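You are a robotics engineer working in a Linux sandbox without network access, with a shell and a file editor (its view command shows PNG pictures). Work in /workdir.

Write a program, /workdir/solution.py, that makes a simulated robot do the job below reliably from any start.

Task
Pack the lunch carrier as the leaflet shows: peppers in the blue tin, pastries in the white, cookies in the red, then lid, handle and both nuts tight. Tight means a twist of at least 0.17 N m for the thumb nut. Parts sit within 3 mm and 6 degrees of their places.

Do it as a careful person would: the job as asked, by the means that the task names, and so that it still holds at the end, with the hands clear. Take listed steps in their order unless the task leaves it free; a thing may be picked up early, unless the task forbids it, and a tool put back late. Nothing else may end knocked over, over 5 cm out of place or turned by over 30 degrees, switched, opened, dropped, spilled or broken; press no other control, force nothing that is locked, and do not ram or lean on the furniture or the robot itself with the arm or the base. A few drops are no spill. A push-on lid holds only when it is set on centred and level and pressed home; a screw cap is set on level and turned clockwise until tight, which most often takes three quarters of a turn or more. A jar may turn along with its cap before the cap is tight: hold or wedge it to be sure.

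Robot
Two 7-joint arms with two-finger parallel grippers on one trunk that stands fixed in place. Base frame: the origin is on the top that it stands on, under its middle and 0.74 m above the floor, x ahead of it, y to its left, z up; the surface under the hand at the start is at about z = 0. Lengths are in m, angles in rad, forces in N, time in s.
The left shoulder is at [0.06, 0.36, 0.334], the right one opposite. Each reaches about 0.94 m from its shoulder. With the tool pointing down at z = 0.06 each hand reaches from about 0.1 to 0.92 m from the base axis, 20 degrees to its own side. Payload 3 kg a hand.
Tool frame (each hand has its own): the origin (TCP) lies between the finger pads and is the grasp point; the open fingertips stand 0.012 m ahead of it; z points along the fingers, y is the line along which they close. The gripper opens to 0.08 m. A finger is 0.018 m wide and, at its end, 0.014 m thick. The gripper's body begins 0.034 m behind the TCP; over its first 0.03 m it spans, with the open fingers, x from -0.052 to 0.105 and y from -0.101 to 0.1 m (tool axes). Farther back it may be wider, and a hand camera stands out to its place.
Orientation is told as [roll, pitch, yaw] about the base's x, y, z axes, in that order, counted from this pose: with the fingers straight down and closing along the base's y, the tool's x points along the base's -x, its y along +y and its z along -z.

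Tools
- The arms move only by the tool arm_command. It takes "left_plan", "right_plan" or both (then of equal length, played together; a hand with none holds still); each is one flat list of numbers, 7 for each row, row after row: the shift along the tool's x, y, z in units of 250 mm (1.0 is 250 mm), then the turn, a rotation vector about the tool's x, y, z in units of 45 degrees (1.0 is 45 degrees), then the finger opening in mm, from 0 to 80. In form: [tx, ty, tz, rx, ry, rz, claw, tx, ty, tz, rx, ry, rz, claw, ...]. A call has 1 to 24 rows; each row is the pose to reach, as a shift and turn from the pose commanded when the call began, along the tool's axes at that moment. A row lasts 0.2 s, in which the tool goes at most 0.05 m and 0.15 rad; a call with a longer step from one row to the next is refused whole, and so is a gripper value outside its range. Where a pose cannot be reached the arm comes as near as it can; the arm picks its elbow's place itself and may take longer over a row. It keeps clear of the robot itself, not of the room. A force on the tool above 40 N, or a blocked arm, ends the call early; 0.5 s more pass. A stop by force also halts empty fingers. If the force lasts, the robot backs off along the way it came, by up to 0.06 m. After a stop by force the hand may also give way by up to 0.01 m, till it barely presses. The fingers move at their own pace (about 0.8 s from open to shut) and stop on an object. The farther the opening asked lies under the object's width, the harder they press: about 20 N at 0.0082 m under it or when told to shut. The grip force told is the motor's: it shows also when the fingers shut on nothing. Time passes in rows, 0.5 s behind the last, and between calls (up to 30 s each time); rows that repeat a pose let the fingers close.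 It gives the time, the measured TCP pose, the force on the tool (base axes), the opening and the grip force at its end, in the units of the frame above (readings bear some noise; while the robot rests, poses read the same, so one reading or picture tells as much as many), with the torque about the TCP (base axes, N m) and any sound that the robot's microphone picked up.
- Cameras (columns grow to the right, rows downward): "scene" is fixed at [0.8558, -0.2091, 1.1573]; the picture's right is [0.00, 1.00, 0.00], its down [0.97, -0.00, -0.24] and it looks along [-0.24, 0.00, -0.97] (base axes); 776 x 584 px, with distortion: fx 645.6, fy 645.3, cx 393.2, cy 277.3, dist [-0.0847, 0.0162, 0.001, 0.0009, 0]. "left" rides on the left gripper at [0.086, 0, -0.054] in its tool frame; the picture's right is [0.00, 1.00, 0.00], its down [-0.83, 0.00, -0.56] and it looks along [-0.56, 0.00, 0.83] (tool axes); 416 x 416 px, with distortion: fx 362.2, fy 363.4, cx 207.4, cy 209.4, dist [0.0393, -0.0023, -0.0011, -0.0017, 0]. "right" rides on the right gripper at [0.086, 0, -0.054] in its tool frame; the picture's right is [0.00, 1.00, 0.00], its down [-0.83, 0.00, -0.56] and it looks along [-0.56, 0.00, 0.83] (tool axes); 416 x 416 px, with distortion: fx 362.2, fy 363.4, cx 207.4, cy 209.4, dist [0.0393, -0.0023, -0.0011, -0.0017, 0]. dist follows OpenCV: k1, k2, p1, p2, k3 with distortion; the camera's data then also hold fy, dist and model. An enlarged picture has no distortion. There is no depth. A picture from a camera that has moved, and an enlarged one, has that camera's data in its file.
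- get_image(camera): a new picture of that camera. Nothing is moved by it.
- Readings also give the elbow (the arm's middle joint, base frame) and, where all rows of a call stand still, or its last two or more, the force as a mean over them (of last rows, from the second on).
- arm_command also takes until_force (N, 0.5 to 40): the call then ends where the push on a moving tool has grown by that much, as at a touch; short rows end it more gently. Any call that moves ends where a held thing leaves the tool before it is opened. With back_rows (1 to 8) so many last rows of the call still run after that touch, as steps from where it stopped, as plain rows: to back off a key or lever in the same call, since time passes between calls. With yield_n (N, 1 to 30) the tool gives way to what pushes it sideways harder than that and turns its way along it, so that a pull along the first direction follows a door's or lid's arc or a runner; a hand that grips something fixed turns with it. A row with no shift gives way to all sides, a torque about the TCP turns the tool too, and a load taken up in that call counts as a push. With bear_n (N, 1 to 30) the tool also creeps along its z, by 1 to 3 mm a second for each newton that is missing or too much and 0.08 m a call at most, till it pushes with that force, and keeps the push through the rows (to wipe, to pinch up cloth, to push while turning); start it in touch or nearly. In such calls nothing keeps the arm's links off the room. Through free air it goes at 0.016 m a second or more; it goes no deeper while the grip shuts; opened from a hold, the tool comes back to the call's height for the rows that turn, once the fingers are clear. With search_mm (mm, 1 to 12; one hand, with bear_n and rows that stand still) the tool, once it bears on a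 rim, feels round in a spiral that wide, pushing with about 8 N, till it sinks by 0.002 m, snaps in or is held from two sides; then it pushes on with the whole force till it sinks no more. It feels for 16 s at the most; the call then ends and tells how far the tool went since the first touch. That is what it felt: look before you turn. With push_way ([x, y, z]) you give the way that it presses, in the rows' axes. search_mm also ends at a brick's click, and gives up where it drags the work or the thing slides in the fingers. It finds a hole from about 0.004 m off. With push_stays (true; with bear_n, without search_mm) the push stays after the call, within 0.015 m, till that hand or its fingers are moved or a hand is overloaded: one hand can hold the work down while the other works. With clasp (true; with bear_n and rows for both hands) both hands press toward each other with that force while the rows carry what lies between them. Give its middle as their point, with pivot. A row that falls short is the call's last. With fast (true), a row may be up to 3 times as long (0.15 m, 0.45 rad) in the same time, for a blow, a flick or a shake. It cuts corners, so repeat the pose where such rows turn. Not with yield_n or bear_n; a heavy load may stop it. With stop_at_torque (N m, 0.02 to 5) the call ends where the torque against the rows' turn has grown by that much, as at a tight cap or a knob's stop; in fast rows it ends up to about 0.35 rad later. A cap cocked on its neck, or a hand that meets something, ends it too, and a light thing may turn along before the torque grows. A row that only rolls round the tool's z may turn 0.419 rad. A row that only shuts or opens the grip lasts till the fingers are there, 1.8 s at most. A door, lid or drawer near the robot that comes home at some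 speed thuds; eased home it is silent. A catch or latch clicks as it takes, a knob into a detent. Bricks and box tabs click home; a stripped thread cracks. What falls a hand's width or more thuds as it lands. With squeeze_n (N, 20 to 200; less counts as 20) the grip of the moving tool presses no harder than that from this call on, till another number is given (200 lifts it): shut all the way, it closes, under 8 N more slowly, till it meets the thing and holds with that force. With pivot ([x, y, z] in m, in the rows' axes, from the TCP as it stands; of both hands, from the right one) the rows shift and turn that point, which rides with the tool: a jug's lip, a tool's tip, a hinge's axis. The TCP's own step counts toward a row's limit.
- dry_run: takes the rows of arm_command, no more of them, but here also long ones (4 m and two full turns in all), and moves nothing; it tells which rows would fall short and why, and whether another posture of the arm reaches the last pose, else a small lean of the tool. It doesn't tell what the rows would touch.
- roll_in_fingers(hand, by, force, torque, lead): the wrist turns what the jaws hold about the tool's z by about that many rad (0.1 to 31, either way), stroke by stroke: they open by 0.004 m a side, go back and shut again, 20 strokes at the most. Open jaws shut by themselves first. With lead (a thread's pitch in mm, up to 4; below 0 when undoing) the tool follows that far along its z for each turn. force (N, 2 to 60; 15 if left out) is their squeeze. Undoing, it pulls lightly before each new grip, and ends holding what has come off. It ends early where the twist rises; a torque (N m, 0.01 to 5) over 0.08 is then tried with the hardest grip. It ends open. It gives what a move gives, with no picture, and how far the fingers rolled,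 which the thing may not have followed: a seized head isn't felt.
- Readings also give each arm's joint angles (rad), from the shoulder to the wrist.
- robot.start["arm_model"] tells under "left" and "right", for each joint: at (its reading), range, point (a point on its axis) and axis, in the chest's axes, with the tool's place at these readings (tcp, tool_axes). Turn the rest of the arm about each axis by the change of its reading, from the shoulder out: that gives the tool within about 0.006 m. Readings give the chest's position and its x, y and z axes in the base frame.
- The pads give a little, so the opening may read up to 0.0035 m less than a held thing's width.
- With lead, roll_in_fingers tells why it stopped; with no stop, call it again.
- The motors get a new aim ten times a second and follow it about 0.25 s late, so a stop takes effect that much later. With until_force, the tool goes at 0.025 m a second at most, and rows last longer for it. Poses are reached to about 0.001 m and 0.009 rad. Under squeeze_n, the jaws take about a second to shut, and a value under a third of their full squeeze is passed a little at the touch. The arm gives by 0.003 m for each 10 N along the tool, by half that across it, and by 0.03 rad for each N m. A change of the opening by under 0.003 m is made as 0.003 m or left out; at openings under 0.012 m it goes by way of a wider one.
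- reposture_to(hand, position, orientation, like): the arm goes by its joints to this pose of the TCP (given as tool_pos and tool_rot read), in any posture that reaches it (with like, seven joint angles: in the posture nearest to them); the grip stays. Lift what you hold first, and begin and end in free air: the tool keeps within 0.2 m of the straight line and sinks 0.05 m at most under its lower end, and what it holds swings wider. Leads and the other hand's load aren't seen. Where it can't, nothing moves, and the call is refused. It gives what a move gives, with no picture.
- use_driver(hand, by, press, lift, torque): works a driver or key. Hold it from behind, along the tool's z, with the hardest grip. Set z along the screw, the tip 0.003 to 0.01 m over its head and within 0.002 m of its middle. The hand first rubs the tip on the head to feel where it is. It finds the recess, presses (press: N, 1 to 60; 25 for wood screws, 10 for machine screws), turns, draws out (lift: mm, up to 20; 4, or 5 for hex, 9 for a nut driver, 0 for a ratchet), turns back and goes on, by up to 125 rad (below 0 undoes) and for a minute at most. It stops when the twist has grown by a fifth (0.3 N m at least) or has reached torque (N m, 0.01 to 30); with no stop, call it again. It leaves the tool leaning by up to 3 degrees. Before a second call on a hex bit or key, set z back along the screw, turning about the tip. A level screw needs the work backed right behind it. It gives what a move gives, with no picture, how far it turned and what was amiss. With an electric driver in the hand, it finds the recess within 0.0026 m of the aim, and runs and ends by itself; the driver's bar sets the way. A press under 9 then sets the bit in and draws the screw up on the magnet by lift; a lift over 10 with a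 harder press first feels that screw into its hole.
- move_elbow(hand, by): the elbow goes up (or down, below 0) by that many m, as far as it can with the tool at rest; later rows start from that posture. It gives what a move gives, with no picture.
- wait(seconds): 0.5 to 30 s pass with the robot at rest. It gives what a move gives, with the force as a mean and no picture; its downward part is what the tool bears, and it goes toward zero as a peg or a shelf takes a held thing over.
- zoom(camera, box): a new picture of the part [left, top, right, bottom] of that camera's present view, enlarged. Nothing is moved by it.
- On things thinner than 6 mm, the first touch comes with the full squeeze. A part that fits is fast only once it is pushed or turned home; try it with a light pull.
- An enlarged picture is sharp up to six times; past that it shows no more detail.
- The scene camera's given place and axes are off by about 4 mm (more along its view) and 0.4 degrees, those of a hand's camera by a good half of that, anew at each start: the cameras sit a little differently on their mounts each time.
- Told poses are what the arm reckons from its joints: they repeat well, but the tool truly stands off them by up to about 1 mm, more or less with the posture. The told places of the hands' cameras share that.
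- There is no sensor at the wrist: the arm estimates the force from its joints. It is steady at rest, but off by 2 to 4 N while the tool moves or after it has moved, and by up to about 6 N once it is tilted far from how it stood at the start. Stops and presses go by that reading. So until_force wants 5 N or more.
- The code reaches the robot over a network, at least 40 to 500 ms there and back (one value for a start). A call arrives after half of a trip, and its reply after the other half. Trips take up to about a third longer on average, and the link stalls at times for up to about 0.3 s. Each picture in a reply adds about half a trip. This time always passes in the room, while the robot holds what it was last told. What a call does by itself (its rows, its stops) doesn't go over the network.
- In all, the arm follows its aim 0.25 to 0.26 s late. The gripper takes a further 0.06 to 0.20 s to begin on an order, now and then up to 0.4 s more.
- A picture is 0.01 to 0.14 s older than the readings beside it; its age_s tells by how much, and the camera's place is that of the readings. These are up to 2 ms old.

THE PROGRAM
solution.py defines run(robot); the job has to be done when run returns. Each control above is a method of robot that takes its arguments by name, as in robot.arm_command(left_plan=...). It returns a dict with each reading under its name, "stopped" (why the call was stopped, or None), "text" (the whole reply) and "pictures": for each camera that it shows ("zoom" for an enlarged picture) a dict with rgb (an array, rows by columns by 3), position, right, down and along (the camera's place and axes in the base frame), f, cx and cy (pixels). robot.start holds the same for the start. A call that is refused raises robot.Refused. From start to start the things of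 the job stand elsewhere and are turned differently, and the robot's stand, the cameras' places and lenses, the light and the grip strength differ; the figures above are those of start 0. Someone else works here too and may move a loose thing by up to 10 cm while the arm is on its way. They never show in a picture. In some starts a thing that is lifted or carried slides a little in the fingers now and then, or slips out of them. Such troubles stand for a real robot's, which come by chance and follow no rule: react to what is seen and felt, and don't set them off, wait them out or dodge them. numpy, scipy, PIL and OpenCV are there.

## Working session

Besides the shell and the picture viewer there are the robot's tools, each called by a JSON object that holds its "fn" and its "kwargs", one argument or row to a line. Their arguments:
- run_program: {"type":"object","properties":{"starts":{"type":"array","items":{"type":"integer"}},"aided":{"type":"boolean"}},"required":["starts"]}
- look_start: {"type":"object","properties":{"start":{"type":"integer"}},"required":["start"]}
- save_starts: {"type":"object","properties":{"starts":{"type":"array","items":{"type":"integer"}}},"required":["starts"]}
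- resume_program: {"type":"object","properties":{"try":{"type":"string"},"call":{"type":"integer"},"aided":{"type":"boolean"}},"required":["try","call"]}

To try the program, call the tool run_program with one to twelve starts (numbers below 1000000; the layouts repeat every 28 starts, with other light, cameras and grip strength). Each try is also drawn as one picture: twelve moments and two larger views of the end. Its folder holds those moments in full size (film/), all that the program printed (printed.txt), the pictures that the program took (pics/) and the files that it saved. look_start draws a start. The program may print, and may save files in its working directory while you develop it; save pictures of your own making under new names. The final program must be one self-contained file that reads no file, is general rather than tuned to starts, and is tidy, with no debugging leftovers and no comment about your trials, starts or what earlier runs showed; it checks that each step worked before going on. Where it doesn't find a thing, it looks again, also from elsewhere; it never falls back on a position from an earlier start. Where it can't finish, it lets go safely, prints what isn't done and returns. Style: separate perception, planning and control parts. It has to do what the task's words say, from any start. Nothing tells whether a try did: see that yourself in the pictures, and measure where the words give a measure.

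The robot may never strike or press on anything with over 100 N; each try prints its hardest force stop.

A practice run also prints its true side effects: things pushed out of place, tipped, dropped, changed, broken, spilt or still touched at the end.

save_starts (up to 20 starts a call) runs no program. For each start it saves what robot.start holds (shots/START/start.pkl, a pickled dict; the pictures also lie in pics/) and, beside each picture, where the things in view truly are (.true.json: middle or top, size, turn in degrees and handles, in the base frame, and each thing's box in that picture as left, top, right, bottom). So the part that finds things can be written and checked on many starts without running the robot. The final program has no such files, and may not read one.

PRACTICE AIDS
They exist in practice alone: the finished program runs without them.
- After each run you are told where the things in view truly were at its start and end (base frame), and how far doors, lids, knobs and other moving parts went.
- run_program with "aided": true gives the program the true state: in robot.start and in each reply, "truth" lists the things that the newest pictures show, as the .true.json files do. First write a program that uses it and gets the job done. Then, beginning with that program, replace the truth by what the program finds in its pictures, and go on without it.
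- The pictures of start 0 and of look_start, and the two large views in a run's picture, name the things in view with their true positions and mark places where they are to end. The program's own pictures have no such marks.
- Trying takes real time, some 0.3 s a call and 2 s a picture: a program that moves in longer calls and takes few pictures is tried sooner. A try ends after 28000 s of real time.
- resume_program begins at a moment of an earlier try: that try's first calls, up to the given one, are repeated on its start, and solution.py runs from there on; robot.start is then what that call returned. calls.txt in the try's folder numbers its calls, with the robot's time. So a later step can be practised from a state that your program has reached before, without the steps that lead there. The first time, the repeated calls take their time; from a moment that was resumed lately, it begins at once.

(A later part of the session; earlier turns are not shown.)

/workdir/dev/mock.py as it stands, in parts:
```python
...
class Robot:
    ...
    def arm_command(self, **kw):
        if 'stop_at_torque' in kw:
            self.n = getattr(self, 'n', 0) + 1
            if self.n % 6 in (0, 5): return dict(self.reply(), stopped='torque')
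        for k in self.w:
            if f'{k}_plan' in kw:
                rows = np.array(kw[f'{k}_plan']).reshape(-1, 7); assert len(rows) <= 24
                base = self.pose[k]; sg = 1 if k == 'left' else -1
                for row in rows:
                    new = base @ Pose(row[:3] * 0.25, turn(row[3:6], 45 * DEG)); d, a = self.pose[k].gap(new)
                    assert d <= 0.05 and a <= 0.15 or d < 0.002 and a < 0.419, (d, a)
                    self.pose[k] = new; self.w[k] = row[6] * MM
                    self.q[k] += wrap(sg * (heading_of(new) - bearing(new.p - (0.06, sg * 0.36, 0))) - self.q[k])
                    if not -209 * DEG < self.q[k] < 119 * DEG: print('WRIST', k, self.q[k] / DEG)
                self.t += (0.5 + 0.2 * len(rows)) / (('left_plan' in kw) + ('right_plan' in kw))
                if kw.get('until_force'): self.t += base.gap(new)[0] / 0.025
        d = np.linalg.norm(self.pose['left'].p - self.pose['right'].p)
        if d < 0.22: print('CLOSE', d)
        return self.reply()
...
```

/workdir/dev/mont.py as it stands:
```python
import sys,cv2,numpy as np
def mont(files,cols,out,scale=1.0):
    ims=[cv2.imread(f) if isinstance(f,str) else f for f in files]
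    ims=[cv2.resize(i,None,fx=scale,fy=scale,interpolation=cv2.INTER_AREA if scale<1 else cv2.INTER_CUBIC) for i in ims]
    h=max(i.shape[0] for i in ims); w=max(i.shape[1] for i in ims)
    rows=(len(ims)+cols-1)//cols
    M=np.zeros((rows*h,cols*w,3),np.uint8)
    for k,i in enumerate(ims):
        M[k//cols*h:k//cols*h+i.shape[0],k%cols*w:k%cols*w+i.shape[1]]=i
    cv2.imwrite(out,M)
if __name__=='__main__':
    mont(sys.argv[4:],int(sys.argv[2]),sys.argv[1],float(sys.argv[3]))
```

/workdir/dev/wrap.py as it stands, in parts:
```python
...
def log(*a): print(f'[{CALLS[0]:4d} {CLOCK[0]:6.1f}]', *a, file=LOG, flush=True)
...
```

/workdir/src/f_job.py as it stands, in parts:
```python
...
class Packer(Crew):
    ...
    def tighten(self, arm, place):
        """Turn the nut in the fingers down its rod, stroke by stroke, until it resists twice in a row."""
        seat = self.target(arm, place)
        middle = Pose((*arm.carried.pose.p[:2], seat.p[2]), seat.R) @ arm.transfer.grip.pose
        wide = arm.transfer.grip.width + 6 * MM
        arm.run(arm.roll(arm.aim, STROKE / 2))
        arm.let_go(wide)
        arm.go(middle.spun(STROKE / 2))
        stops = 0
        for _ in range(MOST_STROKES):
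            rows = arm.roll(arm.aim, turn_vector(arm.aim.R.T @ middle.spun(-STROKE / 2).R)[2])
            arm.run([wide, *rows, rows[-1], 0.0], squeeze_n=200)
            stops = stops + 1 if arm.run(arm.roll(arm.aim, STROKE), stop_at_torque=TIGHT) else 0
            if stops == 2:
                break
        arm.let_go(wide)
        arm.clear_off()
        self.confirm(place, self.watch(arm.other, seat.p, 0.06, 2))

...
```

```bash
cd /workdir && n=$(grep -n "===== 16" runs/018_start20/log.txt | cut -d: -f1); tail -n +$n runs/018_start20/log.txt | grep -vE "choose [a-z]|fetch|stack n|pick nut" | cut -c1-230 | sed 's/left_plan/L/; s/right_plan/R/; s/stop_at_torque/T/' | grep -E "MISHAP|fit|gauge ->|until|stopped|torque|left the|tighten|recover|choose|heard" | head -70
```

```text
[ 308  514.1] choose -> left pick [400.58 222.69  23.5 ] h-0 lean 0 release [ 461.68 -266.47  170.3 ] h-93 lean 0 gripcost 0.0 cpu 0.3
[ 310  518.1]  fit069 pick | nut p=[400.9  222.54   8.  ] yaw=0.0 tilt=0.0 q=0.82 d=[ 0.32 -0.16  0.  ] r=[-0. -0.  0.] slips [[-0.0, -0.0, -0.1]] 
[ 311  520.9]     arm {'L': 3, 'until_force': 6.0} l [401.6 222.6  22.9] h-0.1 F[-1.6  0.2  0.8] Tz0.08 w37.3/0.0  
[ 314  523.1]  fit070 check_load | nut p=[401.53 222.87  33.12] yaw=-0.1 tilt=1.0 q=0.87 d=[ 0.73  0.02 -0.18] r=[ 0.17 -0.94  0.  ] slips [[-0.2, -0.1, 0.0]] paint 1.00 cpu 0.2
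[ 319  530.4]  fit071 gauge | nut p=[ 462.39 -265.25  179.47] yaw=-92.3 tilt=0.0 q=0.88 d=[0.16 1.25 0.24] r=[ 0.12  0.09 -0.  ] | frame p=[ 464.36 -197.14   -0.  ] yaw=87.3 tilt=0.0 q=0.67 d=[-0.44 -0.6   0.  ] r=[ 0.  -0.  -0.2]
[ 319  530.4] gauge -> load in tool [ 1.14  0.14 14.95] nominal [ 0.   0.  15.5] rot [-0.08 -0.82 -0.11] cpu 2.5
[ 320  534.9]     arm {'L': 2, 'until_force': 6.0} l [ 461.3 -269.   178.6] h-92.9 F[-1.  -0.8  1. ] Tz0.17 w23.9/22.8 l changed by as much as was asked; the commanded pose now lies on the row's line, as far along as the t
[ 325  538.8]  fit072 gauge | nut p=[ 461.55 -267.23  179.02] yaw=-92.8 tilt=0.1 q=0.87 d=[ 0.26 -0.09  0.16] r=[ 0.13  0.07 -0.  ] | frame p=[ 464.27 -196.59   -0.  ] yaw=87.2 tilt=0.0 q=0.62 d=[-0.09  0.54 -0.  ] r=[ 0.   -0.   
[ 325  538.8] gauge -> load in tool [ 1.09  0.4  14.79] nominal [ 0.   0.  15.5] rot [-0.   -0.69 -0.11] cpu 2.0
[ 326  542.4]     arm {'L': 2, 'until_force': 6.0} l [ 460.4 -267.7  176.9] h-92.9 F[-0.8 -0.3  0.7] Tz0.11 w23.9/22.6  
[ 327  542.4]  fit073 check_load | nut p=[ 460.71 -266.92  161.71] yaw=-92.8 tilt=0.2 q=0.81 d=[-0.12 -0.47 -0.41] r=[-0.16  0.19  0.  ] slips [[0.6, 0.1, 0.1]] paint 0.46 cpu 0.1
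[ 327  542.4] MISHAP in stack the nut is not in the fingers
[ 327  542.4] recover nut
[ 330  550.4]     arm {'L': 2, 'until_force': 6.0} l [402.1 222.1  23.9] h-0.2 F[ 0.4 -0.9  1.4] Tz0.15 w23.9/22.9  
[ 347  569.1] choose -> right pick [401.59 222.46  23.5 ] h90 lean 0 release [ 466.15 -267.65  170.3 ] h91 lean 0 gripcost 0.0 cpu 0.5
[ 349  576.6]  fit074 pick | nut p=[402.59 222.39   8.  ] yaw=90.0 tilt=0.0 q=0.87 d=[ 1.   -0.07  0.  ] r=[ 0. -0. -0.] slips [[-0.0, 0.0, 0.0]] 
[ 350  579.6]     arm {'R': 3, 'until_force': 6.0} r [401.9 222.2  24.1] h89.9 F[ 0.3 -2.8  3.7] Tz-0.15 w38.0/0.0  
[ 353  582.7]  fit075 check_load | nut p=[401.86 222.97  32.62] yaw=90.0 tilt=0.2 q=0.87 d=[0.15 0.3  0.22] r=[-0.2  -0.12  0.  ] slips [[-0.8, -0.1, -0.0]] paint 1.00 cpu 0.1
[ 358  590.2]  fit076 gauge | nut p=[ 465.89 -268.17  179.18] yaw=90.8 tilt=0.7 q=0.81 d=[ 0.46 -0.77 -0.04] r=[ 0.65 -0.13 -0.01] | frame p=[ 464.26 -196.42   -0.  ] yaw=87.7 tilt=0.0 q=0.51 d=[-0.86  1.23 -0.  ] r=[ 0.   -0.   -
[ 358  590.2] gauge -> load in tool [ 0.21 -0.67 16.01] nominal [ 0.   0.  15.5] rot [ 0.43 -0.57 -0.1 ] cpu 2.1
[ 359  594.3]     arm {'R': 2, 'until_force': 6.0} r [ 460.6 -266.   178.7] h87.5 F[ 0.7 -1.5  1.3] Tz-0.11 w23.9/23.0 l changed by as much as was asked; the commanded pose now lies on the row's line, as far along as the 
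[ 364  598.3]  fit077 gauge | nut p=[ 460.93 -265.65  179.14] yaw=87.6 tilt=0.7 q=0.84 d=[ 0.02  0.32 -0.14] r=[-0.62  0.23  0.  ] | frame p=[ 465.61 -196.19   -0.  ] yaw=86.7 tilt=0.0 q=0.55 d=[ 1.35  0.23 -0.  ] r=[ 0.   -0.   -
[ 364  598.3] gauge -> load in tool [-0.04 -0.65 16.15] nominal [ 0.   0.  15.5] rot [ 0.23  0.06 -0.1 ] cpu 1.7
[ 365  601.7]     arm {'R': 2, 'until_force': 6.0} r [ 461.3 -266.3  178.6] h86.7 F[-0.2 -1.2  1.1] Tz-0.2 w23.9/22.9  
[ 366  601.7]  fit078 check_load | nut p=[ 461.87 -266.34  162.62] yaw=86.8 tilt=1.2 q=0.86 d=[0.07 0.06 0.17] r=[-1.04  0.21  0.01] slips [[-0.4, 0.0, -0.0]] paint 1.00 cpu 0.1
[ 367  603.3]     arm {'R': 1, 'until_force': 10} r [ 460.9 -266.6  173.7] h86.7 F[-1.7 -0.8  1.8] Tz-0.25 w23.7/23.2 l changed by as much as was asked; the commanded pose now lies on the row's line, as far along as the t
[ 367  603.3] tighten right nut
[ 372  610.7]     arm {'R': 5, 'T': 0.3} r [ 461.1 -267.   170. ] h101.3 F[-0.2  0.   0.6] Tz-0.01 w23.5/22.6 stopped in row 3 (right hand): the torque grew by the amount asked; the commanded pose is now the 
[ 384  641.7]     arm {'R': 5, 'T': 0.3} r [ 461.  -266.6  169.6] h102.5 F[ 0.5 -0.4 -0.5] Tz-0.16 w24.2/22.7 stopped in row 3 (right hand): the torque grew by the amount asked; the commanded pose is now the 
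[ 424  744.4]     arm {'R': 5, 'T': 0.3} r [ 460.8 -267.9  169.5] h31.5 F[ 0.6 -1.1 -0.5] Tz0.04 w23.9/23.1 stopped in row 5 (right hand): the torque grew by the amount asked; the commanded pose is now the me
[ 435  766.3]  fit079 confirm | nut p=[ 461.13 -266.97  149.82] yaw=86.7 tilt=0.3 q=0.65 d=[-0.45 -0.86 -4.98] r=[-0.26  0.13 -0.  ] | frame p=[ 464.8  -195.12   -0.  ] yaw=86.3 tilt=0.0 q=0.58 d=[-0.81  1.07 -0.  ] r=[ 0.   -0.  
[ 435  766.3] MISHAP in confirm the nut does not sit in its place
[ 435  766.3] recover nut
[ 457  795.7]  fit080 confirm | nut p=[ 462.81 -267.06  146.57] yaw=88.8 tilt=5.3 q=0.84 d=[-2.6  -0.2  -8.25] r=[ 4.62 -2.61  0.01] | frame p=[ 466.55 -196.55   -0.  ] yaw=87.1 tilt=0.0 q=0.56 d=[-0.12  0.81  0.  ] r=[ 0.   -0.  
[ 457  795.7] MISHAP in confirm the nut does not sit in its place
[ 460  815.8] choose -> left pick [ 457.61 -263.35  165.12] h-89 lean 35 release [ 463.06 -266.47  170.3 ] h-93 lean 0 gripcost 0.0 cpu 0.4
[ 462  820.4]  fit081 pick | nut p=[ 461.23 -264.07  151.79] yaw=-74.3 tilt=12.6 q=0.28 d=[-1.11  4.03  0.27] r=[16.85 15.63 15.03] slips [[0.0, -0.0, 0.3]] 
[ 467  829.1] MISHAP in inspect the nut is not where it was seen
[ 467  829.1] recover nut
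[ 481  854.7]  fit082 confirm | nut p=[ 456.25 -262.8   157.22] yaw=77.2 tilt=6.4 q=0.53 d=[5.   2.31 2.38] r=[ 6.3  -1.08  0.05] | frame p=[ 467.48 -196.99   -0.  ] yaw=76.2 tilt=0.0 q=0.44 d=[0.76 0.53 0.  ] r=[ 0.   -0.   -0.92
[ 481  854.7] MISHAP in confirm the nut does not sit in its place
[ 481  854.7] choose -> none cpu 0.3
[ 483  854.7] choose -> right pick [ 457.46 -264.48  170.04] h132 lean 6 release [ 502.33 -668.64   26.49] h30 lean 32 gripcost 6.0 cpu 15.9
[ 485  886.0]  fit083 pick | nut p=[ 462.19 -268.26  150.24] yaw=138.4 tilt=16.9 q=0.47 d=[ 0.11  0.28 -1.7 ] r=[14.43 14.49  7.16] slips [[-0.0, 0.0, 0.5]] 
[ 485  886.0] choose -> none cpu 0.3
[ 487  886.0] choose -> right pick [ 460.67 -267.65  169.09] h139 lean 2 release [ 502.33 -668.64   26.49] h30 lean 16 gripcost 5.0 cpu 15.5
[ 489  903.6]  fit084 pick | nut p=[ 461.22 -267.91  149.27] yaw=138.6 tilt=1.5 q=0.78 d=[ 0.33 -0.58 -0.71] r=[ 9.03 12.52  0.13] slips [[0.0, -0.0, 0.2]] 
[ 492  909.1] choose -> left pick [ 460.9  -267.67  164.76] h-56 lean 1 release [ 450.8  -264.98  170.3 ] h-104 lean 0 gripcost 0.0 cpu 0.4
[ 494  912.2]  fit085 pick | nut p=[ 460.22 -267.88  148.56] yaw=-56.4 tilt=0.5 q=0.80 d=[-0.88 -0.12 -0.71] r=[1.41 1.17 0.09] slips [[-0.0, 0.0, 0.2]] 
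[ 495  915.0]     arm {'L': 3, 'until_force': 6.0} l [ 460.  -267.8  164. ] h-56.3 F[ 0.1 -2.4  1.2] Tz0.12 w38.0/0.1  
[ 498  917.7]  fit086 check_load | nut p=[ 460.87 -269.61  171.71] yaw=-56.5 tilt=9.1 q=0.78 d=[ 0.57 -0.89 -0.42] r=[-8.72 -4.13 -0.23] slips [[-0.0, 0.3, 0.1]] paint 1.00 cpu 0.1
[ 503  923.6]  fit087 gauge | nut p=[ 450.46 -266.52  182.93] yaw=-103.9 tilt=8.8 q=0.68 d=[0.53 0.67 0.02] r=[-8.44  1.83  0.02] | frame p=[ 466.37 -198.08   -0.  ] yaw=75.9 tilt=0.0 q=0.24 d=[-1.11 -1.08 -0.  ] r=[ 0.   -0.   -0
[ 503  923.6] MISHAP in gauge the carrier is not where it was seen
[ 505  931.8] MISHAP in set_down a hand did not get to its goal
```

View /workdir/runs/018_start20/film.png

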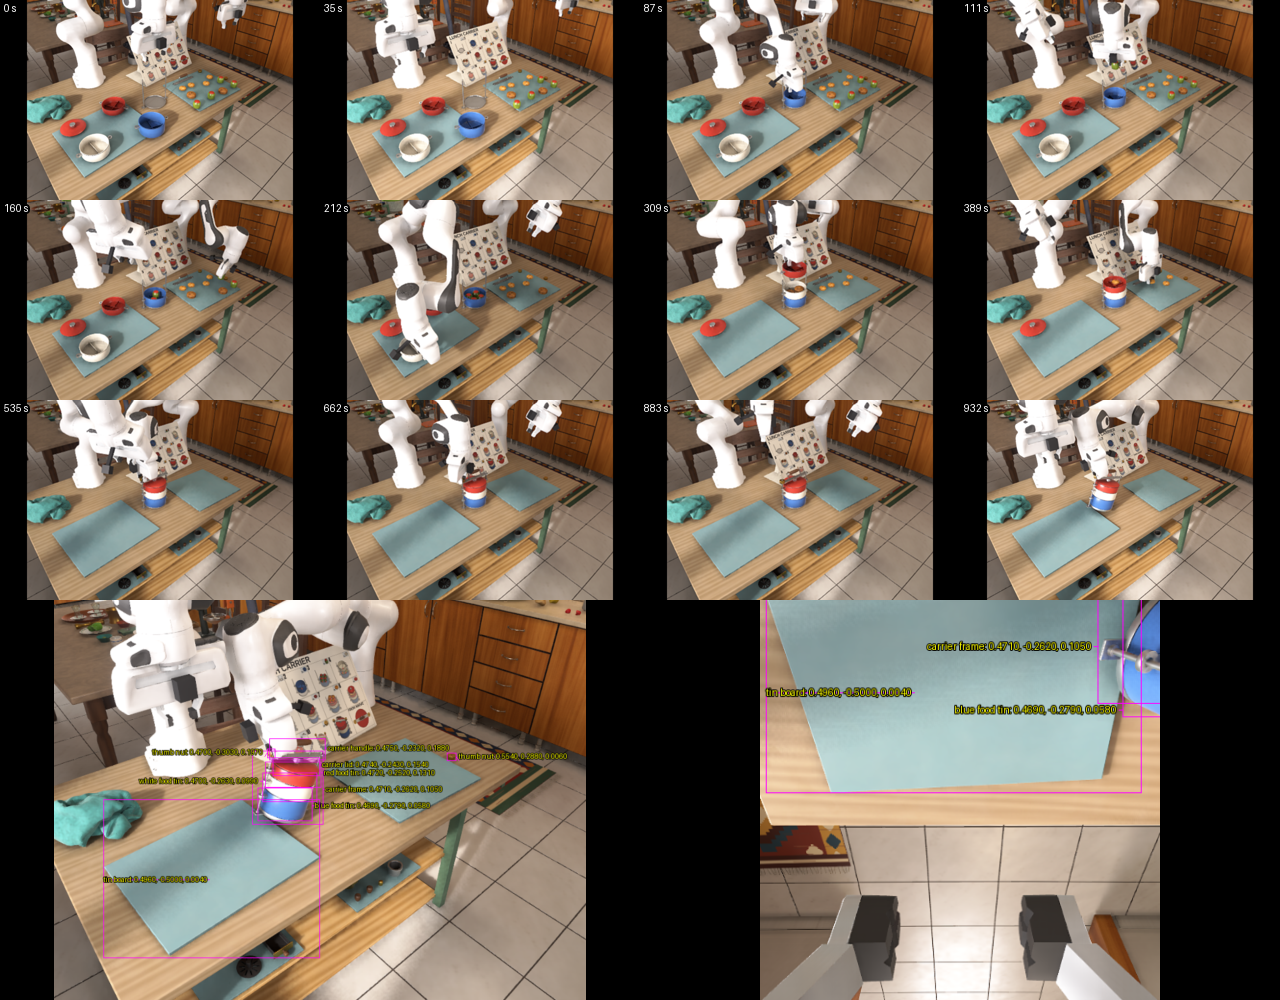

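```bash
cd /workdir && cat > dev/lg.sh <<'E'
#!/bin/bash
# lg.sh run first last [width]
awk -v a=$2 -v b=$3 '{ if (match($0,/^\[ *[0-9]+/)) { n=substr($0,2,RLENGTH-1)+0; if (n>=a && n<=b) print } }' /workdir/runs/$1/log.txt | grep -vE "\] (choose [a-z]|fetch|stack [a-z]|fill [a-z]|pick [a-z]|gauge (left|right)|confirm [a-z])" | sed "s/left_plan/L/; s/right_plan/R/; s/stop_at_torque/T/; s/until_force/U/; s/squeeze_n/sq/; s/'//g; s/  */ /g; s/the commanded pose.*//" | cut -c1-${4:-200}
E
chmod +x dev/lg.sh; n=$(grep -m1 "===== 16" runs/018_start10/log.txt | cut -c2-5); dev/lg.sh 018_start10 $n 426 | grep -vE "arm \{L: [0-9]+, R" | head -80
```

```text
[ 307 555.5] fit068 confirm | handle p=[469.33 -80.72 148.84] yaw=90.2 tilt=0.6 q=0.73 d=[-0.11 0.59 -2.16] r=[-0.57 -0.02 0.37] | frame p=[469.28 -80.41 -0. ] yaw=90.2 tilt=0.0 q=0.61 d=[-0.16 0.75 -
[ 307 555.5] confirm -> rel [ -0.3 -0.05 151. ] want (0, 0, 151.0) error 0.3 mm 0.0 deg cpu 2.8
[ 307 555.5] packed handle
[ 307 555.5] ===== 16 nut (-70.0, 0, 154.8)
[ 307 555.5] choose -> none cpu 0.4
[ 307 555.5] rearrange nut
[ 308 575.6] arm {L: 5} l [479.9 499.4 353.5] h-0.2 F[-0.2 0.4 -0.3] Tz0.02 w28.6/0.2 
[ 310 575.6] choose -> right pick [413.86 379.79 18.5 ] h105 lean 16 release [ 431.24 -538.36 26.49] h90 lean 16 gripcost 5.0 cpu 14.9
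[ 311 580.4] arm {R: 16} r [413.4 380.4 63.3] h105.1 F[-0.1 0.6 0.5] Tz0.07 w38.0/0.1 
[ 312 580.4] fit069 pick | nut p=[414.15 370.09 4.79] yaw=106.5 tilt=24.7 q=0.30 d=[-0.88 -3.33 4.24] r=[-24.64 -1.01 1.44] slips [[-0.0, 0.0, 0.0]] 
[ 312 580.4] inspect nut
[ 313 585.5] arm {R: 19} r [ 338.6 -308.1 363.1] h60.0 F[-0.3 1.8 0.3] Tz0.06 w38.0/0.1 
[ 314 587.8] arm {L: 8} l [384.1 408.5 164.8] h-47.6 F[-0.1 0.2 -1.1] Tz0.08 w28.6/0.0 
[ 316 592.0] arm {L: 15} l [387.9 339.4 165.5] h52.8 F[-0.4 1.4 -1.1] Tz0.05 w28.6/0.2 
[ 317 592.0] inspect -> nut p=[416.14 370.94 5.15] yaw=2.0 tilt=23.9 q=0.73 cpu 0.4
[ 317 592.0] pick -> False cpu 0.6
[ 318 595.5] arm {R: 9} r [ 481. -500.6 353.8] h-0.1 F[0.3 0.8 0.4] Tz-0.07 w38.0/0.2 
[ 320 595.5] choose -> left pick [642.9 386.38 15.5 ] h90 lean 0 release [ 469.49 -150.42 170.3 ] h-90 lean 0 gripcost 0.0 cpu 0.4
[ 321 599.0] arm {L: 7} l [642.3 387.5 59.9] h89.9 F[ 1.1 0.1 -0.6] Tz-0.02 w37.4/0.0 
[ 322 599.0] fit070 pick | nut p=[642.22 387.85 0. ] yaw=90.0 tilt=0.0 q=0.75 d=[-0.68 1.47 0. ] r=[ 0. 0. -0.] slips [[0.0, -0.0, -1.8]] 
[ 323 602.7] arm {L: 3, U: 6.0} l [642.3 387.4 15.5] h89.8 F[ 0.9 0.9 -0.8] Tz-0.02 w37.4/0.2 
[ 324 604.0] arm {L: 1, sq: 200} l [642.1 387.9 15.4] h89.9 F[ 1. 1. -1.] Tz0.01 w23.8/22.2 
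[ 325 605.2] arm {L: 2} l [642.4 388. 40.7] h89.9 F[ 0.7 0.6 -1.6] Tz-0.14 w23.8/23.3 
[ 326 605.2] fit071 check_load | nut p=[642.58 388.05 27.9 ] yaw=90.0 tilt=0.5 q=0.78 d=[0.14 0.07 2.6 ] r=[ 0.3 -0.36 -0. ] slips [[-0.8, -0.0, -0.6]] paint 1.00 cpu 0.1
[ 326 605.2] pick -> True cpu 0.3
[ 327 611.0] MISHAP in stack a hand did not get to its goal
[ 327 611.0] recover nut
[ 327 611.0] set_down left 
[ 328 614.4] arm {L: 23} l [580. 186. 115.3] h22.8 F[-0.9 0.3 -0.1] Tz-0.03 w0.0/15.6 stopped in row 14 (left hand): the held thing left the tool; 
[ 329 614.4] fit072 check_load | nut p=[579.14 185.36 101.77] yaw=22.9 tilt=0.5 q=0.17 d=[-0.82 -0.44 -0.73] r=[ 0.13 0.18 -0. ] slips [[0.0, 0.5, 0.2]] paint 0.20 cpu 0.1
[ 329 614.4] MISHAP in set_down the nut is not in the fingers
[ 329 614.4] recover nut
[ 330 616.3] arm {L: 1} l [580.4 186.2 115.6] h22.8 F[ 0.1 -0.1 -0.8] Tz-0.05 w4.0/0.1 
[ 331 617.7] arm {L: 3} l [579.1 185.9 216.1] h22.8 F[-0.5 0.4 -1.6] Tz-0.05 w4.0/0.1 
[ 331 617.7] survey
[ 349 638.6] survey -> 
[ 350 644.9] arm {R: 6} r [ 406.7 -123.4 374.3] h-23.3 F[0.5 0.6 0.1] Tz0.19 w38.0/0.0 
[ 352 649.1] arm {R: 15} r [ 454.3 -217.1 374.2] h77.2 F[1. 0.7 0.8] Tz-0.08 w38.0/0.0 
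[ 353 649.1] fit073 confirm | nut p=[ 471.66 -149.84 155.56] yaw=89.9 tilt=7.8 q=0.26 d=[1.52 1.28 0.71] r=[ 2.03 -7.49 0.08] | frame p=[469.38 -79.98 -0. ] yaw=90.0 tilt=0.0 q=0.58 d=[-0.18 1.34 0. ]
[ 353 649.1] MISHAP in confirm the nut does not sit in its place
[ 354 668.5] arm {R: 10} r [ 479.4 -500. 353.4] h-0.5 F[ 0.3 0.6 -1.3] Tz0.13 w38.0/0.1 
[ 356 668.5] choose -> left pick [ 511.9 -146.78 184.28] h-90 lean 35 release [ 467.53 -152.33 169.11] h-129 lean 68 gripcost 0.75 cpu 1.3
[ 357 673.4] arm {L: 17} l [ 511.7 -146.1 229.3] h-89.9 F[ 0.3 1.3 -1.4] Tz0.03 w38.0/0.0 
[ 358 673.4] fit074 pick | nut p=[ 511.14 -158.65 186.47] yaw=136.5 tilt=112.9 q=0.01 d=[-1.53 2.39 0.89] r=[-9.7 -0.42 7.23] slips [[0.0, 0.0, -0.2]] 
[ 358 673.4] inspect nut
[ 359 676.6] arm {L: 10} l [338.3 148.6 363.3] h-60.1 F[ 1.2 0.9 -2.6] Tz0.01 w38.0/0.0 
[ 360 679.3] arm {R: 9} r [ 470.3 -135.6 343.2] h-25.3 F[-0.3 0.9 1.4] Tz0.04 w38.0/0.1 
[ 362 683.5] arm {R: 15} r [ 499.3 -198.9 342.7] h74.3 F[0.6 0.9 0.7] Tz-0.1 w38.0/0.0 
[ 363 683.5] inspect -> nut p=[563.42 151.99 8. ] yaw=0.0 tilt=0.0 q=0.45 cpu 0.5
[ 363 683.5] pick -> False cpu 0.7
[ 364 687.5] arm {R: 11} r [ 479.8 -499.8 354.4] h-0.3 F[ 0.3 0.6 -0.3] Tz-0.04 w38.0/0.0 
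[ 366 687.5] choose -> left pick [563.42 151.99 23.5 ] h-105 lean 0 release [ 469.41 -149.99 170.3 ] h-90 lean 0 gripcost 0.0 cpu 0.4
[ 367 691.7] arm {L: 10} l [563.4 152.6 68.1] h-104.9 F[ 0.8 0.2 -0.6] Tz0.08 w38.0/0.1 
[ 368 691.7] fit075 pick | nut p=[563.8 153.78 8. ] yaw=-105.0 tilt=0.0 q=0.48 d=[0.38 1.79 0. ] r=[ 0. -0. 0.] slips [[-0.0, 0.0, -1.4]] 
[ 369 694.7] arm {L: 3, U: 6.0} l [563.3 153.2 23.1] h-104.9 F[ 0.5 1.8 -0.4] Tz0.0 w38.0/0.1 
[ 370 696.1] arm {L: 1, sq: 200} l [563.3 153.3 23.3] h-104.9 F[ 0.6 2. -0.4] Tz0.0 w22.7/22.8 
[ 371 698.0] arm {L: 2} l [564. 153.5 48.7] h-104.9 F[-0.9 0.3 -1.4] Tz-0.06 w22.7/23.0 
[ 372 698.0] fit076 check_load | nut p=[562.89 150.04 30.38] yaw=-105.0 tilt=3.4 q=0.50 d=[-1.31 -4.38 -3.03] r=[ 3.42 -0.44 0.01] slips [[1.0, 0.8, 0.7]] paint 1.00 cpu 0.2
[ 372 698.0] pick -> True cpu 0.4
[ 373 701.2] MISHAP in stack a hand did not get to its goal
[ 373 701.2] recover nut
[ 373 701.2] set_down left 
[ 374 703.8] arm {L: 9} l [563.8 159.1 50.1] h-104.6 F[ 1.6 -0.9 -0.7] Tz0.0 w22.7/22.6 
[ 375 705.4] arm {L: 2, U: 6.0} l [564.9 158.4 27. ] h-104.6 F[-0.4 0.3 -0.6] Tz-0.03 w22.7/22.7 
[ 376 706.6] arm {L: 1} l [564.9 158.5 27.2] h-105.1 F[-0.2 0.9 -1.2] Tz-0.04 w37.7/0.1 
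[ 377 707.5] arm {L: 1} l [565.3 158.9 66.9] h-105.0 F[-0.8 -0.7 -2.4] Tz-0.04 w37.7/0.1 
[ 378 709.0] arm {L: 4} l [563.9 158.5 217.4] h-105.0 F[ 0.4 -0.1 -2.7] Tz-0.13 w37.7/0.0 
[ 378 709.0] survey
[ 396 729.9] survey -> 
[ 397 735.8] arm {R: 5} r [ 407.1 -123.9 373.8] h-23.2 F[0.1 1.5 1.2] Tz0.07 w38.0/0.0 
[ 399 739.9] arm {R: 15} r [ 454. -217.4 374.2] h77.3 F[-0.1 0.4 0.4] Tz-0.11 w38.0/0.0 
[ 400 739.9] fit077 confirm | nut p=[ 471.35 -149.55 155.1 ] yaw=89.9 tilt=7.8 q=0.27 d=[1.32 1.38 0.25] r=[ 4.22 -6.53 -0.07] | frame p=[469.51 -80.57 -0. ] yaw=90.0 tilt=0.0 q=0.61 d=[0.07 0.79 0. ]
[ 400 739.9] MISHAP in confirm the nut does not sit in its place
[ 401 755.3] arm {R: 10} r [ 480.3 -500.6 353.8] h0.1 F[-0.1 0.1 0.1] Tz0.02 w38.0/0.1 
[ 403 755.3] choose -> left pick [ 511.64 -147.39 184.88] h-90 lean 35 release [ 467.63 -152.92 169.11] h-129 lean 68 gripcost 0.75 cpu 0.9
[ 404 759.9] arm {L: 17} l [ 510.9 -147.4 230.1] h-89.9 F[ 0.3 0. -1.6] Tz-0.05 w37.7/0.1 
[ 405 759.9] fit078 pick | nut p=[ 510.53 -159.8 186.45] yaw=126.8 tilt=112.2 q=0.01 d=[-0.98 1.92 0.33] r=[-9.04 0.07 -2.24] slips [[-0.0, -0.0, -0.1]] 
[ 405 759.9] inspect nut
[ 406 763.2] arm {L: 10} l [337.9 146.5 363.6] h-60.0 F[-0.1 0.9 -1.1] Tz-0.14 w37.7/0.0 
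[ 407 765.8] arm {R: 9} r [ 472. -136.2 343.8] h-25.8 F[ 0.6 -0.2 0.8] Tz0.0 w38.0/0.0 
```

```bash
cd /workdir && grep -E "=====|MISHAP|choose ->" runs/018_start0/log.txt | cut -c1-200 | head -24
```

```text
[  23   44.5] ===== 1 blue tin (0, 0, 4.5)
[  25   44.5] choose -> right pick [ 608.36 -468.39   59.  ] h5 lean 0 release [ 486.85 -236.18   55.5 ] h16 lean 0 gripcost 0.0 cpu 0.3
[  43   97.3] ===== 2 pepper (22.5, 22.5, 3.0)
[  46  101.7] choose -> left pick [560.95 -63.59  41.  ] h-120 lean 13 release [ 483.71 -159.14   40.5 ] h-120 lean 13 gripcost 0 cpu 0.6
[  59  123.1] ===== 3 pepper (-22.5, -22.5, 3.0)
[  62  127.8] choose -> left pick [556.75 192.97  41.  ] h-30 lean 13 release [ 458.34 -204.37   40.5 ] h-120 lean 13 gripcost 2 cpu 0.7
[  75  151.9] ===== 4 pepper (-22.5, 22.5, 3.0)
[  80  164.1] choose -> none cpu 1.3
[  80  164.1] choose -> none cpu 4.5
[  82  164.1] choose -> right pick [ 639.02 -102.1    22.79] h87 lean 0 release [ 615.41 -332.03   31.09] h27 lean 2 gripcost 0.875 cpu 5.3
[  96  197.5] choose -> none cpu 1.7
[  98  197.5] choose -> right pick [ 615.8  -331.     26.73] h26 lean 33 release [ 597.88 -320.55   32.08] h30 lean 52 gripcost 0.0 cpu 6.9
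[ 110  222.3] choose -> right pick [ 604.08 -320.55   40.99] h0 lean 13 release [ 448.78 -168.57   40.5 ] h-30 lean 13 gripcost 0 cpu 0.8
[ 123  246.9] ===== 5 pepper (22.5, -22.5, 3.0)
[ 127  254.0] choose -> none cpu 1.4
[ 130  264.2] choose -> left pick [544.99 305.04  26.82] h90 lean 41 release [ 597.84 -313.55   38.08] h-90 lean 44 gripcost 1.75 cpu 4.9
[ 138  280.0] MISHAP in set_down a move was stopped: stopped in row 4 (left hand): the arm was blocked (hand on something outside); the commanded pose is now the measured one
[ 158  321.1] choose -> none cpu 1.5
[ 161  332.5] choose -> left pick [545.61 304.41  26.61] h90 lean 53 release [ 597.83 -313.55   38.08] h-90 lean 32 gripcost 1.75 cpu 5.5
[ 169  350.8] MISHAP in set_down a move was stopped: stopped in row 4 (left hand): the arm was blocked (hand on something outside); the commanded pose is now the measured one
[ 189  394.3] choose -> none cpu 1.3
[ 192  404.7] choose -> left pick [546.13 301.86  22.29] h89 lean 49 release [ 597.87 -317.55   35.08] h-90 lean 36 gripcost 0.75 cpu 4.6
[ 200  422.8] MISHAP in set_down a move was stopped: stopped in row 4 (left hand): the arm was blocked (hand on something outside); the commanded pose is now the measured one
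[ 220  465.2] choose -> none cpu 1.1
```

```bash
cd /workdir && dev/lg.sh 018_start0 123 143 220; echo; dev/lg.sh 018_start10 326 328 260;  dev/lg.sh 018_start10 372 373 260; dev/lg.sh 018_start0 75 112 190 | grep -vE "arm \{. 1\}"
```

```text
[ 123 246.9] fit023 confirm | pepper p=[ 442.73 -166.76 7.5 ] yaw=-29.6 tilt=0.0 q=0.81 d=[-0.66 -0.32 0. ] r=[-0. -0. -0.] | blue tin p=[ 470.91 -182.09 4.5 ] yaw=15.4 tilt=0.0 q=0.75 d=[-0.15 0.06 -0. ] r=[ 0. 0. -0.04
[ 123 246.9] confirm -> rel [-23.1 22.26 3. ] want (-22.5, 22.5, 3.0) error 0.6 mm 0.0 deg cpu 0.5
[ 123 246.9] packed pepper
[ 123 246.9] ===== 5 pepper (22.5, -22.5, 3.0)
[ 123 246.9] inspect pepper
[ 124 250.0] arm {L: 9} l [518.8 340.1 186.7] h-57.4 F[-1. -0.9 1.9] Tz0.07 w41.7/0.1 
[ 126 254.0] arm {L: 15} l [508.6 263. 186.8] h42.8 F[0.8 0. 0.8] Tz0.09 w41.7/0.0 
[ 127 254.0] inspect -> pepper p=[544.79 275.72 17.11] yaw=89.3 tilt=84.8 q=0.78 cpu 0.5
[ 127 254.0] choose -> none cpu 1.4
[ 127 254.0] rearrange pepper
[ 128 264.2] arm {R: 13} r [ 339. -410. 363.8] h60.3 F[-0.2 1.8 0.2] Tz-0.13 w41.7/0.1 
[ 130 264.2] choose -> left pick [544.99 305.04 26.82] h90 lean 41 release [ 597.84 -313.55 38.08] h-90 lean 44 gripcost 1.75 cpu 4.9
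[ 131 266.8] arm {L: 8} l [545. 305.7 71.7] h89.8 F[-1.8 0.3 0.5] Tz0.44 w51.7/0.1 
[ 132 266.8] fit024 pick | pepper p=[544.08 276.29 18.43] yaw=89.0 tilt=87.3 q=0.66 d=[-0.6 0.64 0.41] r=[-2.55 0.03 -0.31] slips [[-0.0, -0.0, -0.2]] 
[ 133 269.6] arm {L: 3, U: 6.0} l [544.2 306. 26.5] h89.0 F[-0.4 -0.5 3.3] Tz0.45 w51.7/0.1 
[ 134 271.4] arm {L: 1, sq: 20} l [544.3 305.2 26.6] h89.1 F[-0.1 0.2 2.5] Tz0.38 w37.8/6.1 
[ 135 272.4] arm {L: 2} l [544. 304.8 51.4] h89.1 F[-1.2 -0.2 2.4] Tz0.26 w37.8/6.1 
[ 136 272.4] fit025 check_load | pepper p=[543.69 275.52 43.39] yaw=89.1 tilt=88.8 q=0.76 d=[ 0.05 -0.36 -0.38] r=[-1.52 0.03 0.1 ] slips [[-0.3, 0.1, 0.1]] paint 1.00 cpu 0.1
[ 136 272.4] pick -> True cpu 0.4
[ 136 272.4] set_down left 
[ 137 278.5] arm {L: 24} l [ 595.5 -264.9 206.2] h-76.1 F[0.4 1.5 0.7] Tz0.27 w37.8/6.3 
[ 138 280.0] arm {L: 4} l [ 599.2 -312.7 89.9] h-89.8 F[-1.3 -1.6 1. ] Tz0.53 w37.8/6.2 row 4 (left hand): the arm was blocked (hand on something outside); 
[ 138 280.0] MISHAP in set_down a move was stopped: stopped in row 4 (left hand): the arm was blocked (hand on something outside); 
[ 138 280.0] recover pepper
[ 139 281.3] arm {L: 3} l [ 598. -312.5 216.4] h-89.7 F[-0.5 -0.1 0.2] Tz0.23 w37.8/5.9 stops so far: 1
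[ 139 281.3] set_down left 
[ 140 286.8] arm {L: 24} l [550. 257.2 64.8] h75.0 F[-0.6 0.1 -0.2] Tz0.36 w37.8/6.1 stops so far: 1
[ 141 287.9] arm {L: 2} l [545.4 305.5 52.8] h88.7 F[ 0. -0.9 0.6] Tz0.24 w37.8/6.1 stops so far: 1
[ 142 289.5] arm {L: 2, U: 6.0} l [545.3 304.8 28.5] h89.0 F[-2. -0.2 0.2] Tz0.39 w37.8/5.9 stops so far: 1
[ 143 290.5] arm {L: 1} l [545.2 304.9 28.5] h89.0 F[-2. -0.1 0.6] Tz0.39 w51.8/0.0 stops so far: 1

[ 326 605.2] fit071 check_load | nut p=[642.58 388.05 27.9 ] yaw=90.0 tilt=0.5 q=0.78 d=[0.14 0.07 2.6 ] r=[ 0.3 -0.36 -0. ] slips [[-0.8, -0.0, -0.6]] paint 1.00 cpu 0.1
[ 326 605.2] pick -> True cpu 0.3
[ 327 611.0] arm {L: 24, R: 24} l [488. -99.3 224.8] h-72.0 F[ 0.2 1.2 -2.6] Tz0.03 w23.8/23.0 r [ 338.1 -307.9 363.6] h60.0 F[0. 2. 0.1] Tz0.07 w38.0/0.0 
[ 327 611.0] MISHAP in stack a hand did not get to its goal
[ 327 611.0] recover nut
[ 327 611.0] set_down left 
[ 328 614.4] arm {L: 23} l [580. 186. 115.3] h22.8 F[-0.9 0.3 -0.1] Tz-0.03 w0.0/15.6 stopped in row 14 (left hand): the held thing left the tool; 
[ 372 698.0] fit076 check_load | nut p=[562.89 150.04 30.38] yaw=-105.0 tilt=3.4 q=0.50 d=[-1.31 -4.38 -3.03] r=[ 3.42 -0.44 0.01] slips [[1.0, 0.8, 0.7]] paint 1.00 cpu 0.2
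[ 372 698.0] pick -> True cpu 0.4
[ 373 701.2] arm {L: 10, R: 10} l [ 479. -114.2 227.8] h-91.6 F[-0.2 0.5 -1.1] Tz0.0 w22.7/23.0 r [ 337.3 -307.5 363.9] h59.8 F[0.4 1.2 0.4] Tz0.05 w38.0/0.1 
[ 373 701.2] MISHAP in stack a hand did not get to its goal
[ 373 701.2] recover nut
[ 373 701.2] set_down left 
[ 75 151.9] fit015 confirm | pepper p=[ 454.75 -209.57 7.5 ] yaw=60.2 tilt=0.0 q=0.77 d=[-0.36 0.33 0. ] r=[-0. -0. -0.] | blue tin p=[ 471.04 -181.26 4.5 ] yaw=15.3 tilt=0.0 q=0.85 d=[ 0.13
[ 75 151.9] confirm -> rel [-23.18 -23.01 3. ] want (-22.5, -22.5, 3.0) error 0.9 mm 0.0 deg cpu 0.6
[ 75 151.9] packed pepper
[ 75 151.9] ===== 4 pepper (-22.5, 22.5, 3.0)
[ 75 151.9] inspect pepper
[ 76 157.2] arm {L: 18} l [480.9 500.1 353.5] h-0.1 F[ 1.4 -0.4 0.6] Tz0.17 w41.7/0.0 
[ 77 159.4] arm {R: 8} r [ 624.5 -144.6 185.8] h74.6 F[-0.3 -0.6 -0.5] Tz0.02 w20.8/0.0 
[ 79 164.1] arm {R: 15} r [593.9 -75. 186.6] h-25.3 F[1.1 0.1 0.6] Tz0.12 w20.8/0.2 
[ 80 164.1] inspect -> pepper p=[640.52 -76.53 16.7 ] yaw=-93.4 tilt=84.3 q=0.41 cpu 0.6
[ 80 164.1] choose -> none cpu 1.3
[ 80 164.1] rearrange pepper
[ 80 164.1] choose -> none cpu 4.5
[ 82 164.1] choose -> right pick [ 639.02 -102.1 22.79] h87 lean 0 release [ 615.41 -332.03 31.09] h27 lean 2 gripcost 0.875 cpu 5.3
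[ 83 180.2] arm {R: 17} r [ 639.1 -101.6 67.2] h86.6 F[1.6 2. 0.3] Tz0.06 w51.8/0.1 
[ 84 180.2] fit016 pick | pepper p=[640.61 -75.22 17.32] yaw=-92.9 tilt=85.1 q=0.70 d=[0.27 1.28 0.34] r=[ 0.8 -0.04 0.5 ] slips [[-0.0, -0.0, 0.1]] 
[ 85 182.9] arm {R: 3, U: 6.0} r [ 639.2 -101. 22.4] h87.1 F[0.9 0.9 1.8] Tz-0.06 w51.8/0.0 
[ 86 184.0] arm {R: 1, sq: 20} r [ 639.2 -101. 22.5] h87.1 F[1. 0.8 1.9] Tz-0.07 w37.8/6.3 
[ 87 185.0] arm {R: 2} r [ 639. -100.8 47.6] h87.1 F[ 0.1 0.3 -3.4] Tz-0.08 w37.8/5.8 
[ 88 185.0] fit017 check_load | pepper p=[640. -73.77 41.57] yaw=-91.6 tilt=83.9 q=0.86 d=[ 0.21 1.27 -0.43] r=[-1.17 0.2 1.37] slips [[-0.8, -0.3, 0.1]] paint 1.00 cpu 0.1
[ 88 185.0] pick -> True cpu 0.4
[ 88 185.0] set_down right 
[ 89 188.4] arm {R: 11} r [ 614.1 -332.8 55.8] h25.4 F[-0.1 3. 0.8] Tz0.0 w37.8/6.0 
[ 90 190.1] arm {R: 2, U: 6.0} r [ 614.6 -332.3 31.1] h25.1 F[1.7 0.7 1.4] Tz0.07 w37.8/6.1 
[ 91 191.1] arm {R: 1} r [ 613.7 -332.4 31.1] h25.0 F[1.9 0.1 0.9] Tz0.19 w51.8/0.1 
[ 92 191.9] arm {R: 1} r [ 613.9 -332.2 71.1] h25.0 F[ 1.8 0.9 -1.1] Tz-0.11 w51.8/0.0 
[ 92 191.9] inspect pepper
[ 93 193.6] arm {R: 5} r [ 589.9 -369.6 195.1] h53.2 F[ 2.3 1.9 -1.5] Tz-0.08 w51.8/0.1 
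[ 95 197.5] arm {R: 15} r [ 585.8 -293.1 195.4] h-46.8 F[ 1.4 -1.6 -0.3] Tz-0.04 w51.8/0.0 
[ 96 197.5] inspect -> pepper p=[ 637.41 -320.54 24.74] yaw=-154.2 tilt=85.3 q=0.86 cpu 0.5
[ 96 197.5] choose -> none cpu 1.7
[ 96 197.5] rearrange pepper
[ 98 197.5] choose -> right pick [ 615.8 -331. 26.73] h26 lean 33 release [ 597.88 -320.55 32.08] h30 lean 52 gripcost 0.0 cpu 6.9
[ 99 210.1] arm {R: 12} r [ 615.4 -330.3 71.5] h26.1 F[0.2 0.8 2. ] Tz-0.09 w51.8/0.0 
[ 100 210.1] fit018 pick | pepper p=[ 637.48 -320.94 25.89] yaw=-154.3 tilt=85.2 q=0.65 d=[ 0.04 -0.34 1.16] r=[-0.02 0.04 -0.18] slips [[0.0, -0.0, -0.3]] 
[ 101 212.8] arm {R: 3, U: 6.0} r [ 616.4 -331.8 28.1] h25.5 F[1.8 1.2 1.4] Tz-0.03 w51.8/0.0 
[ 102 213.9] arm {R: 1, sq: 20} r [ 616.3 -331.9 28.1] h25.5 F[1.5 1.1 1.5] Tz-0.06 w37.8/5.7 
[ 103 214.9] arm {R: 2} r [ 616. -331.9 53.6] h25.5 F[-0.8 -0.7 0.1] Tz-0.13 w37.8/5.7 
[ 104 214.9] fit019 check_load | pepper p=[ 638.46 -320.85 52.05] yaw=-153.5 tilt=85.8 q=0.78 d=[1.11 0.43 0.46] r=[ 0.29 -0.45 0.91] slips [[-0.5, 0.3, -0.1]] paint 1.00 cpu 0.2
[ 104 214.9] pick -> True cpu 0.4
[ 104 214.9] set_down right 
[ 105 218.7] arm {R: 12} r [ 597.3 -320.8 58. ] h28.7 F[ 2. 0.7 -3.5] Tz-0.12 w37.8/6.1 
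[ 106 220.3] arm {R: 2, U: 6.0} r [ 597.3 -319.7 34. ] h28.7 F[ 2.8 1. -0.7] Tz0.05 w37.8/5.8 
[ 107 221.5] arm {R: 1} r [ 597.4 -320.6 33.7] h28.6 F[ 3. 1.1 -1.7] Tz-0.01 w51.8/0.1 
[ 108 222.3] arm {R: 1} r [ 597.4 -320.2 74.5] h28.6 F[ 3.8 1.4 -4.2] Tz-0.14 w51.8/0.1 
[ 110 222.3] choose -> right pick [ 604.08 -320.55 40.99] h0 lean 13 release [ 448.78 -168.57 40.5 ] h-30 lean 13 gripcost 0 cpu 0.8
[ 111 225.5] arm {R: 7} r [ 604. -320.3 86. ] h-0.2 F[ 0.6 1. -1.2] Tz0.0 w51.8/0.2 
[ 112 225.5] fit020 pick | pepper p=[ 597.49 -320.71 8. ] yaw=-0.0 tilt=0.0 q=0.72 d=[-0.4 -0.16 0.01] r=[-0. 0. -0.] slips [[-0.0, -0.0, 0.0]] 
```

View /workdir/runs/018_start0/film.png

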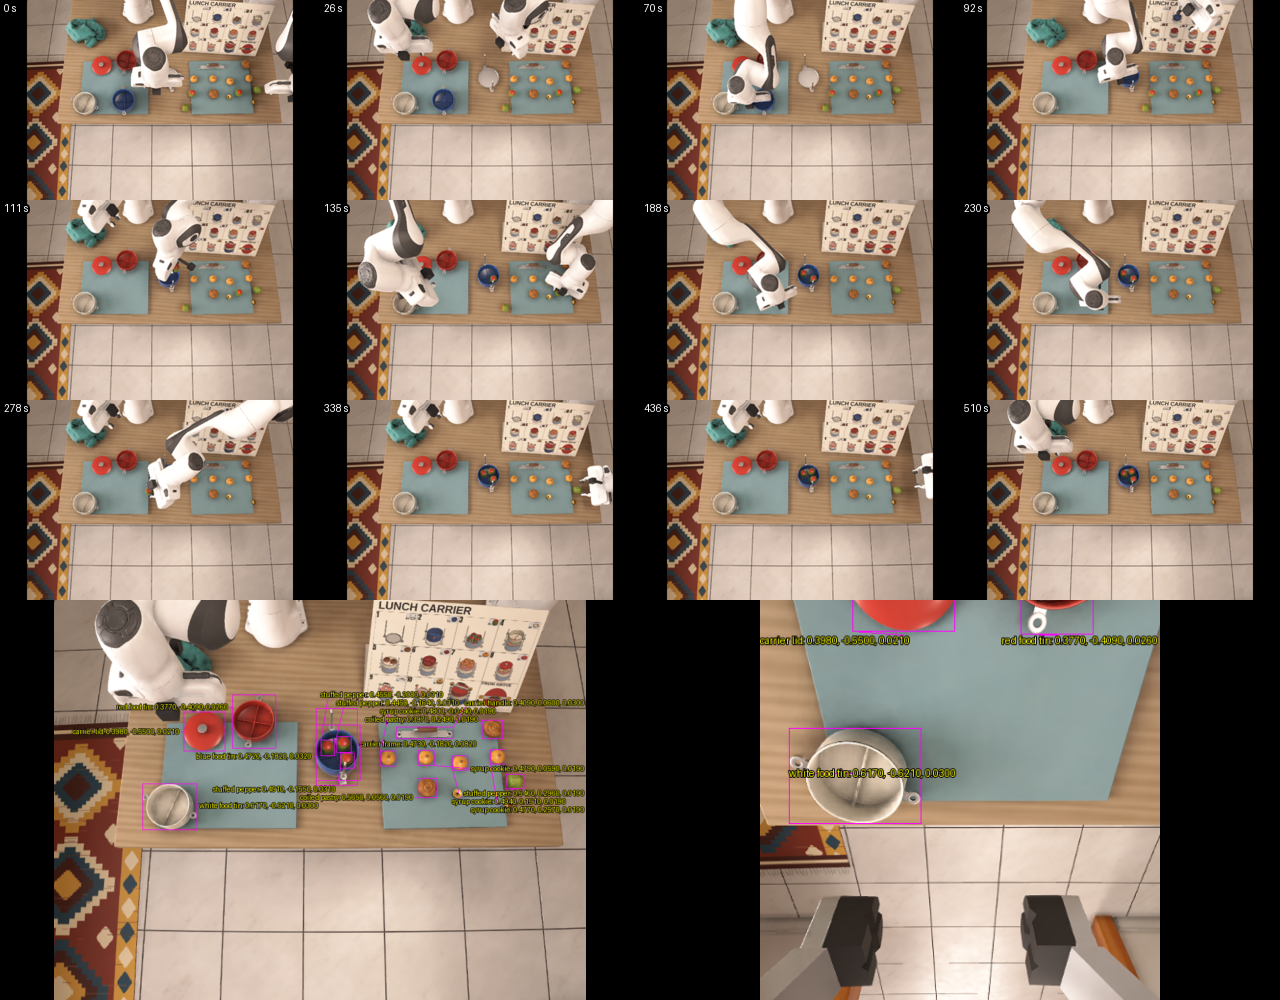

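```bash
cd /workdir && ls runs/018_start10 | grep -v "^fit" | head -30; sed -n '326,328p;372,374p' runs/018_start10/calls.txt | cut -c1-700; grep -n "dry" runs/018_start10/log.txt | cut -c1-250 | tail
```

```text
calls.txt
film
film.png
log.txt
pics
printed.txt
solution.py
state01.txt
state02.txt
state03.txt
state04.txt
state05.txt
state06.txt
state07.txt
state08.txt
state09.txt
state10.txt
state11.txt
state12.txt
state13.txt
state14.txt
state15.txt
state16.txt
truth.txt
326 605.4 s get_image
327 611.0 s arm_command
328 614.4 s arm_command
372 698.2 s get_image
373 701.2 s arm_command
374 703.8 s arm_command
```

```bash
cd /workdir && dev/lg.sh 018_start26 113 120 330 | grep fit; python3 dev/mont.py v/a.png 1 0.6 runs/018_start26/fit02[45]_*.jpg 2>&1 | tail -1; ls runs/018_start26/fit02*.jpg
```

```text
[ 114 215.4] fit025 check_load | white tin p=[ 635.34 -538.75 34.66] yaw=142.4 tilt=2.6 q=0.39 d=[-3.61 2.73 1.11] r=[ 2.17 0.74 -0.12] slips [[0.9, -0.6, -0.3]] paint 1.00 cpu 0.2
[ 116 216.5] fit026 check_load | white tin p=[ 635.27 -534.31 36.75] yaw=140.8 tilt=2.3 q=0.38 d=[ 3.7 -3. -2.4] r=[-2.5 -2.85 -0.12] slips [[-0.8, 0.8, 0.6]] paint 1.00 cpu 0.2
[ 120 222.0] fit027 gauge | white tin p=[ 461.42 -176.12 178.63] yaw=91.7 tilt=4.3 q=0.10 d=[ 0.47 -1.06 1.99] r=[-0.01 -1.78 0. ] | frame p=[ 459.82 -167.73 -0. ] yaw=91.6 tilt=0.0 q=0.74 d=[-0.05 0.49 0. ] r=[ 0. 0. -0.] slips [[-0.8, 0.4, -0.1], [-0.1, -0.2, -0.8]] paint 0.95 cpu 2.0
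runs/018_start26/fit020_pick.jpg
runs/018_start26/fit021_check_load.jpg
runs/018_start26/fit022_gauge.jpg
runs/018_start26/fit023_confirm.jpg
runs/018_start26/fit024_pick.jpg
runs/018_start26/fit025_check_load.jpg
runs/018_start26/fit026_check_load.jpg
runs/018_start26/fit027_gauge.jpg
runs/018_start26/fit028_pick.jpg
runs/018_start26/fit029_check_load.jpg
```

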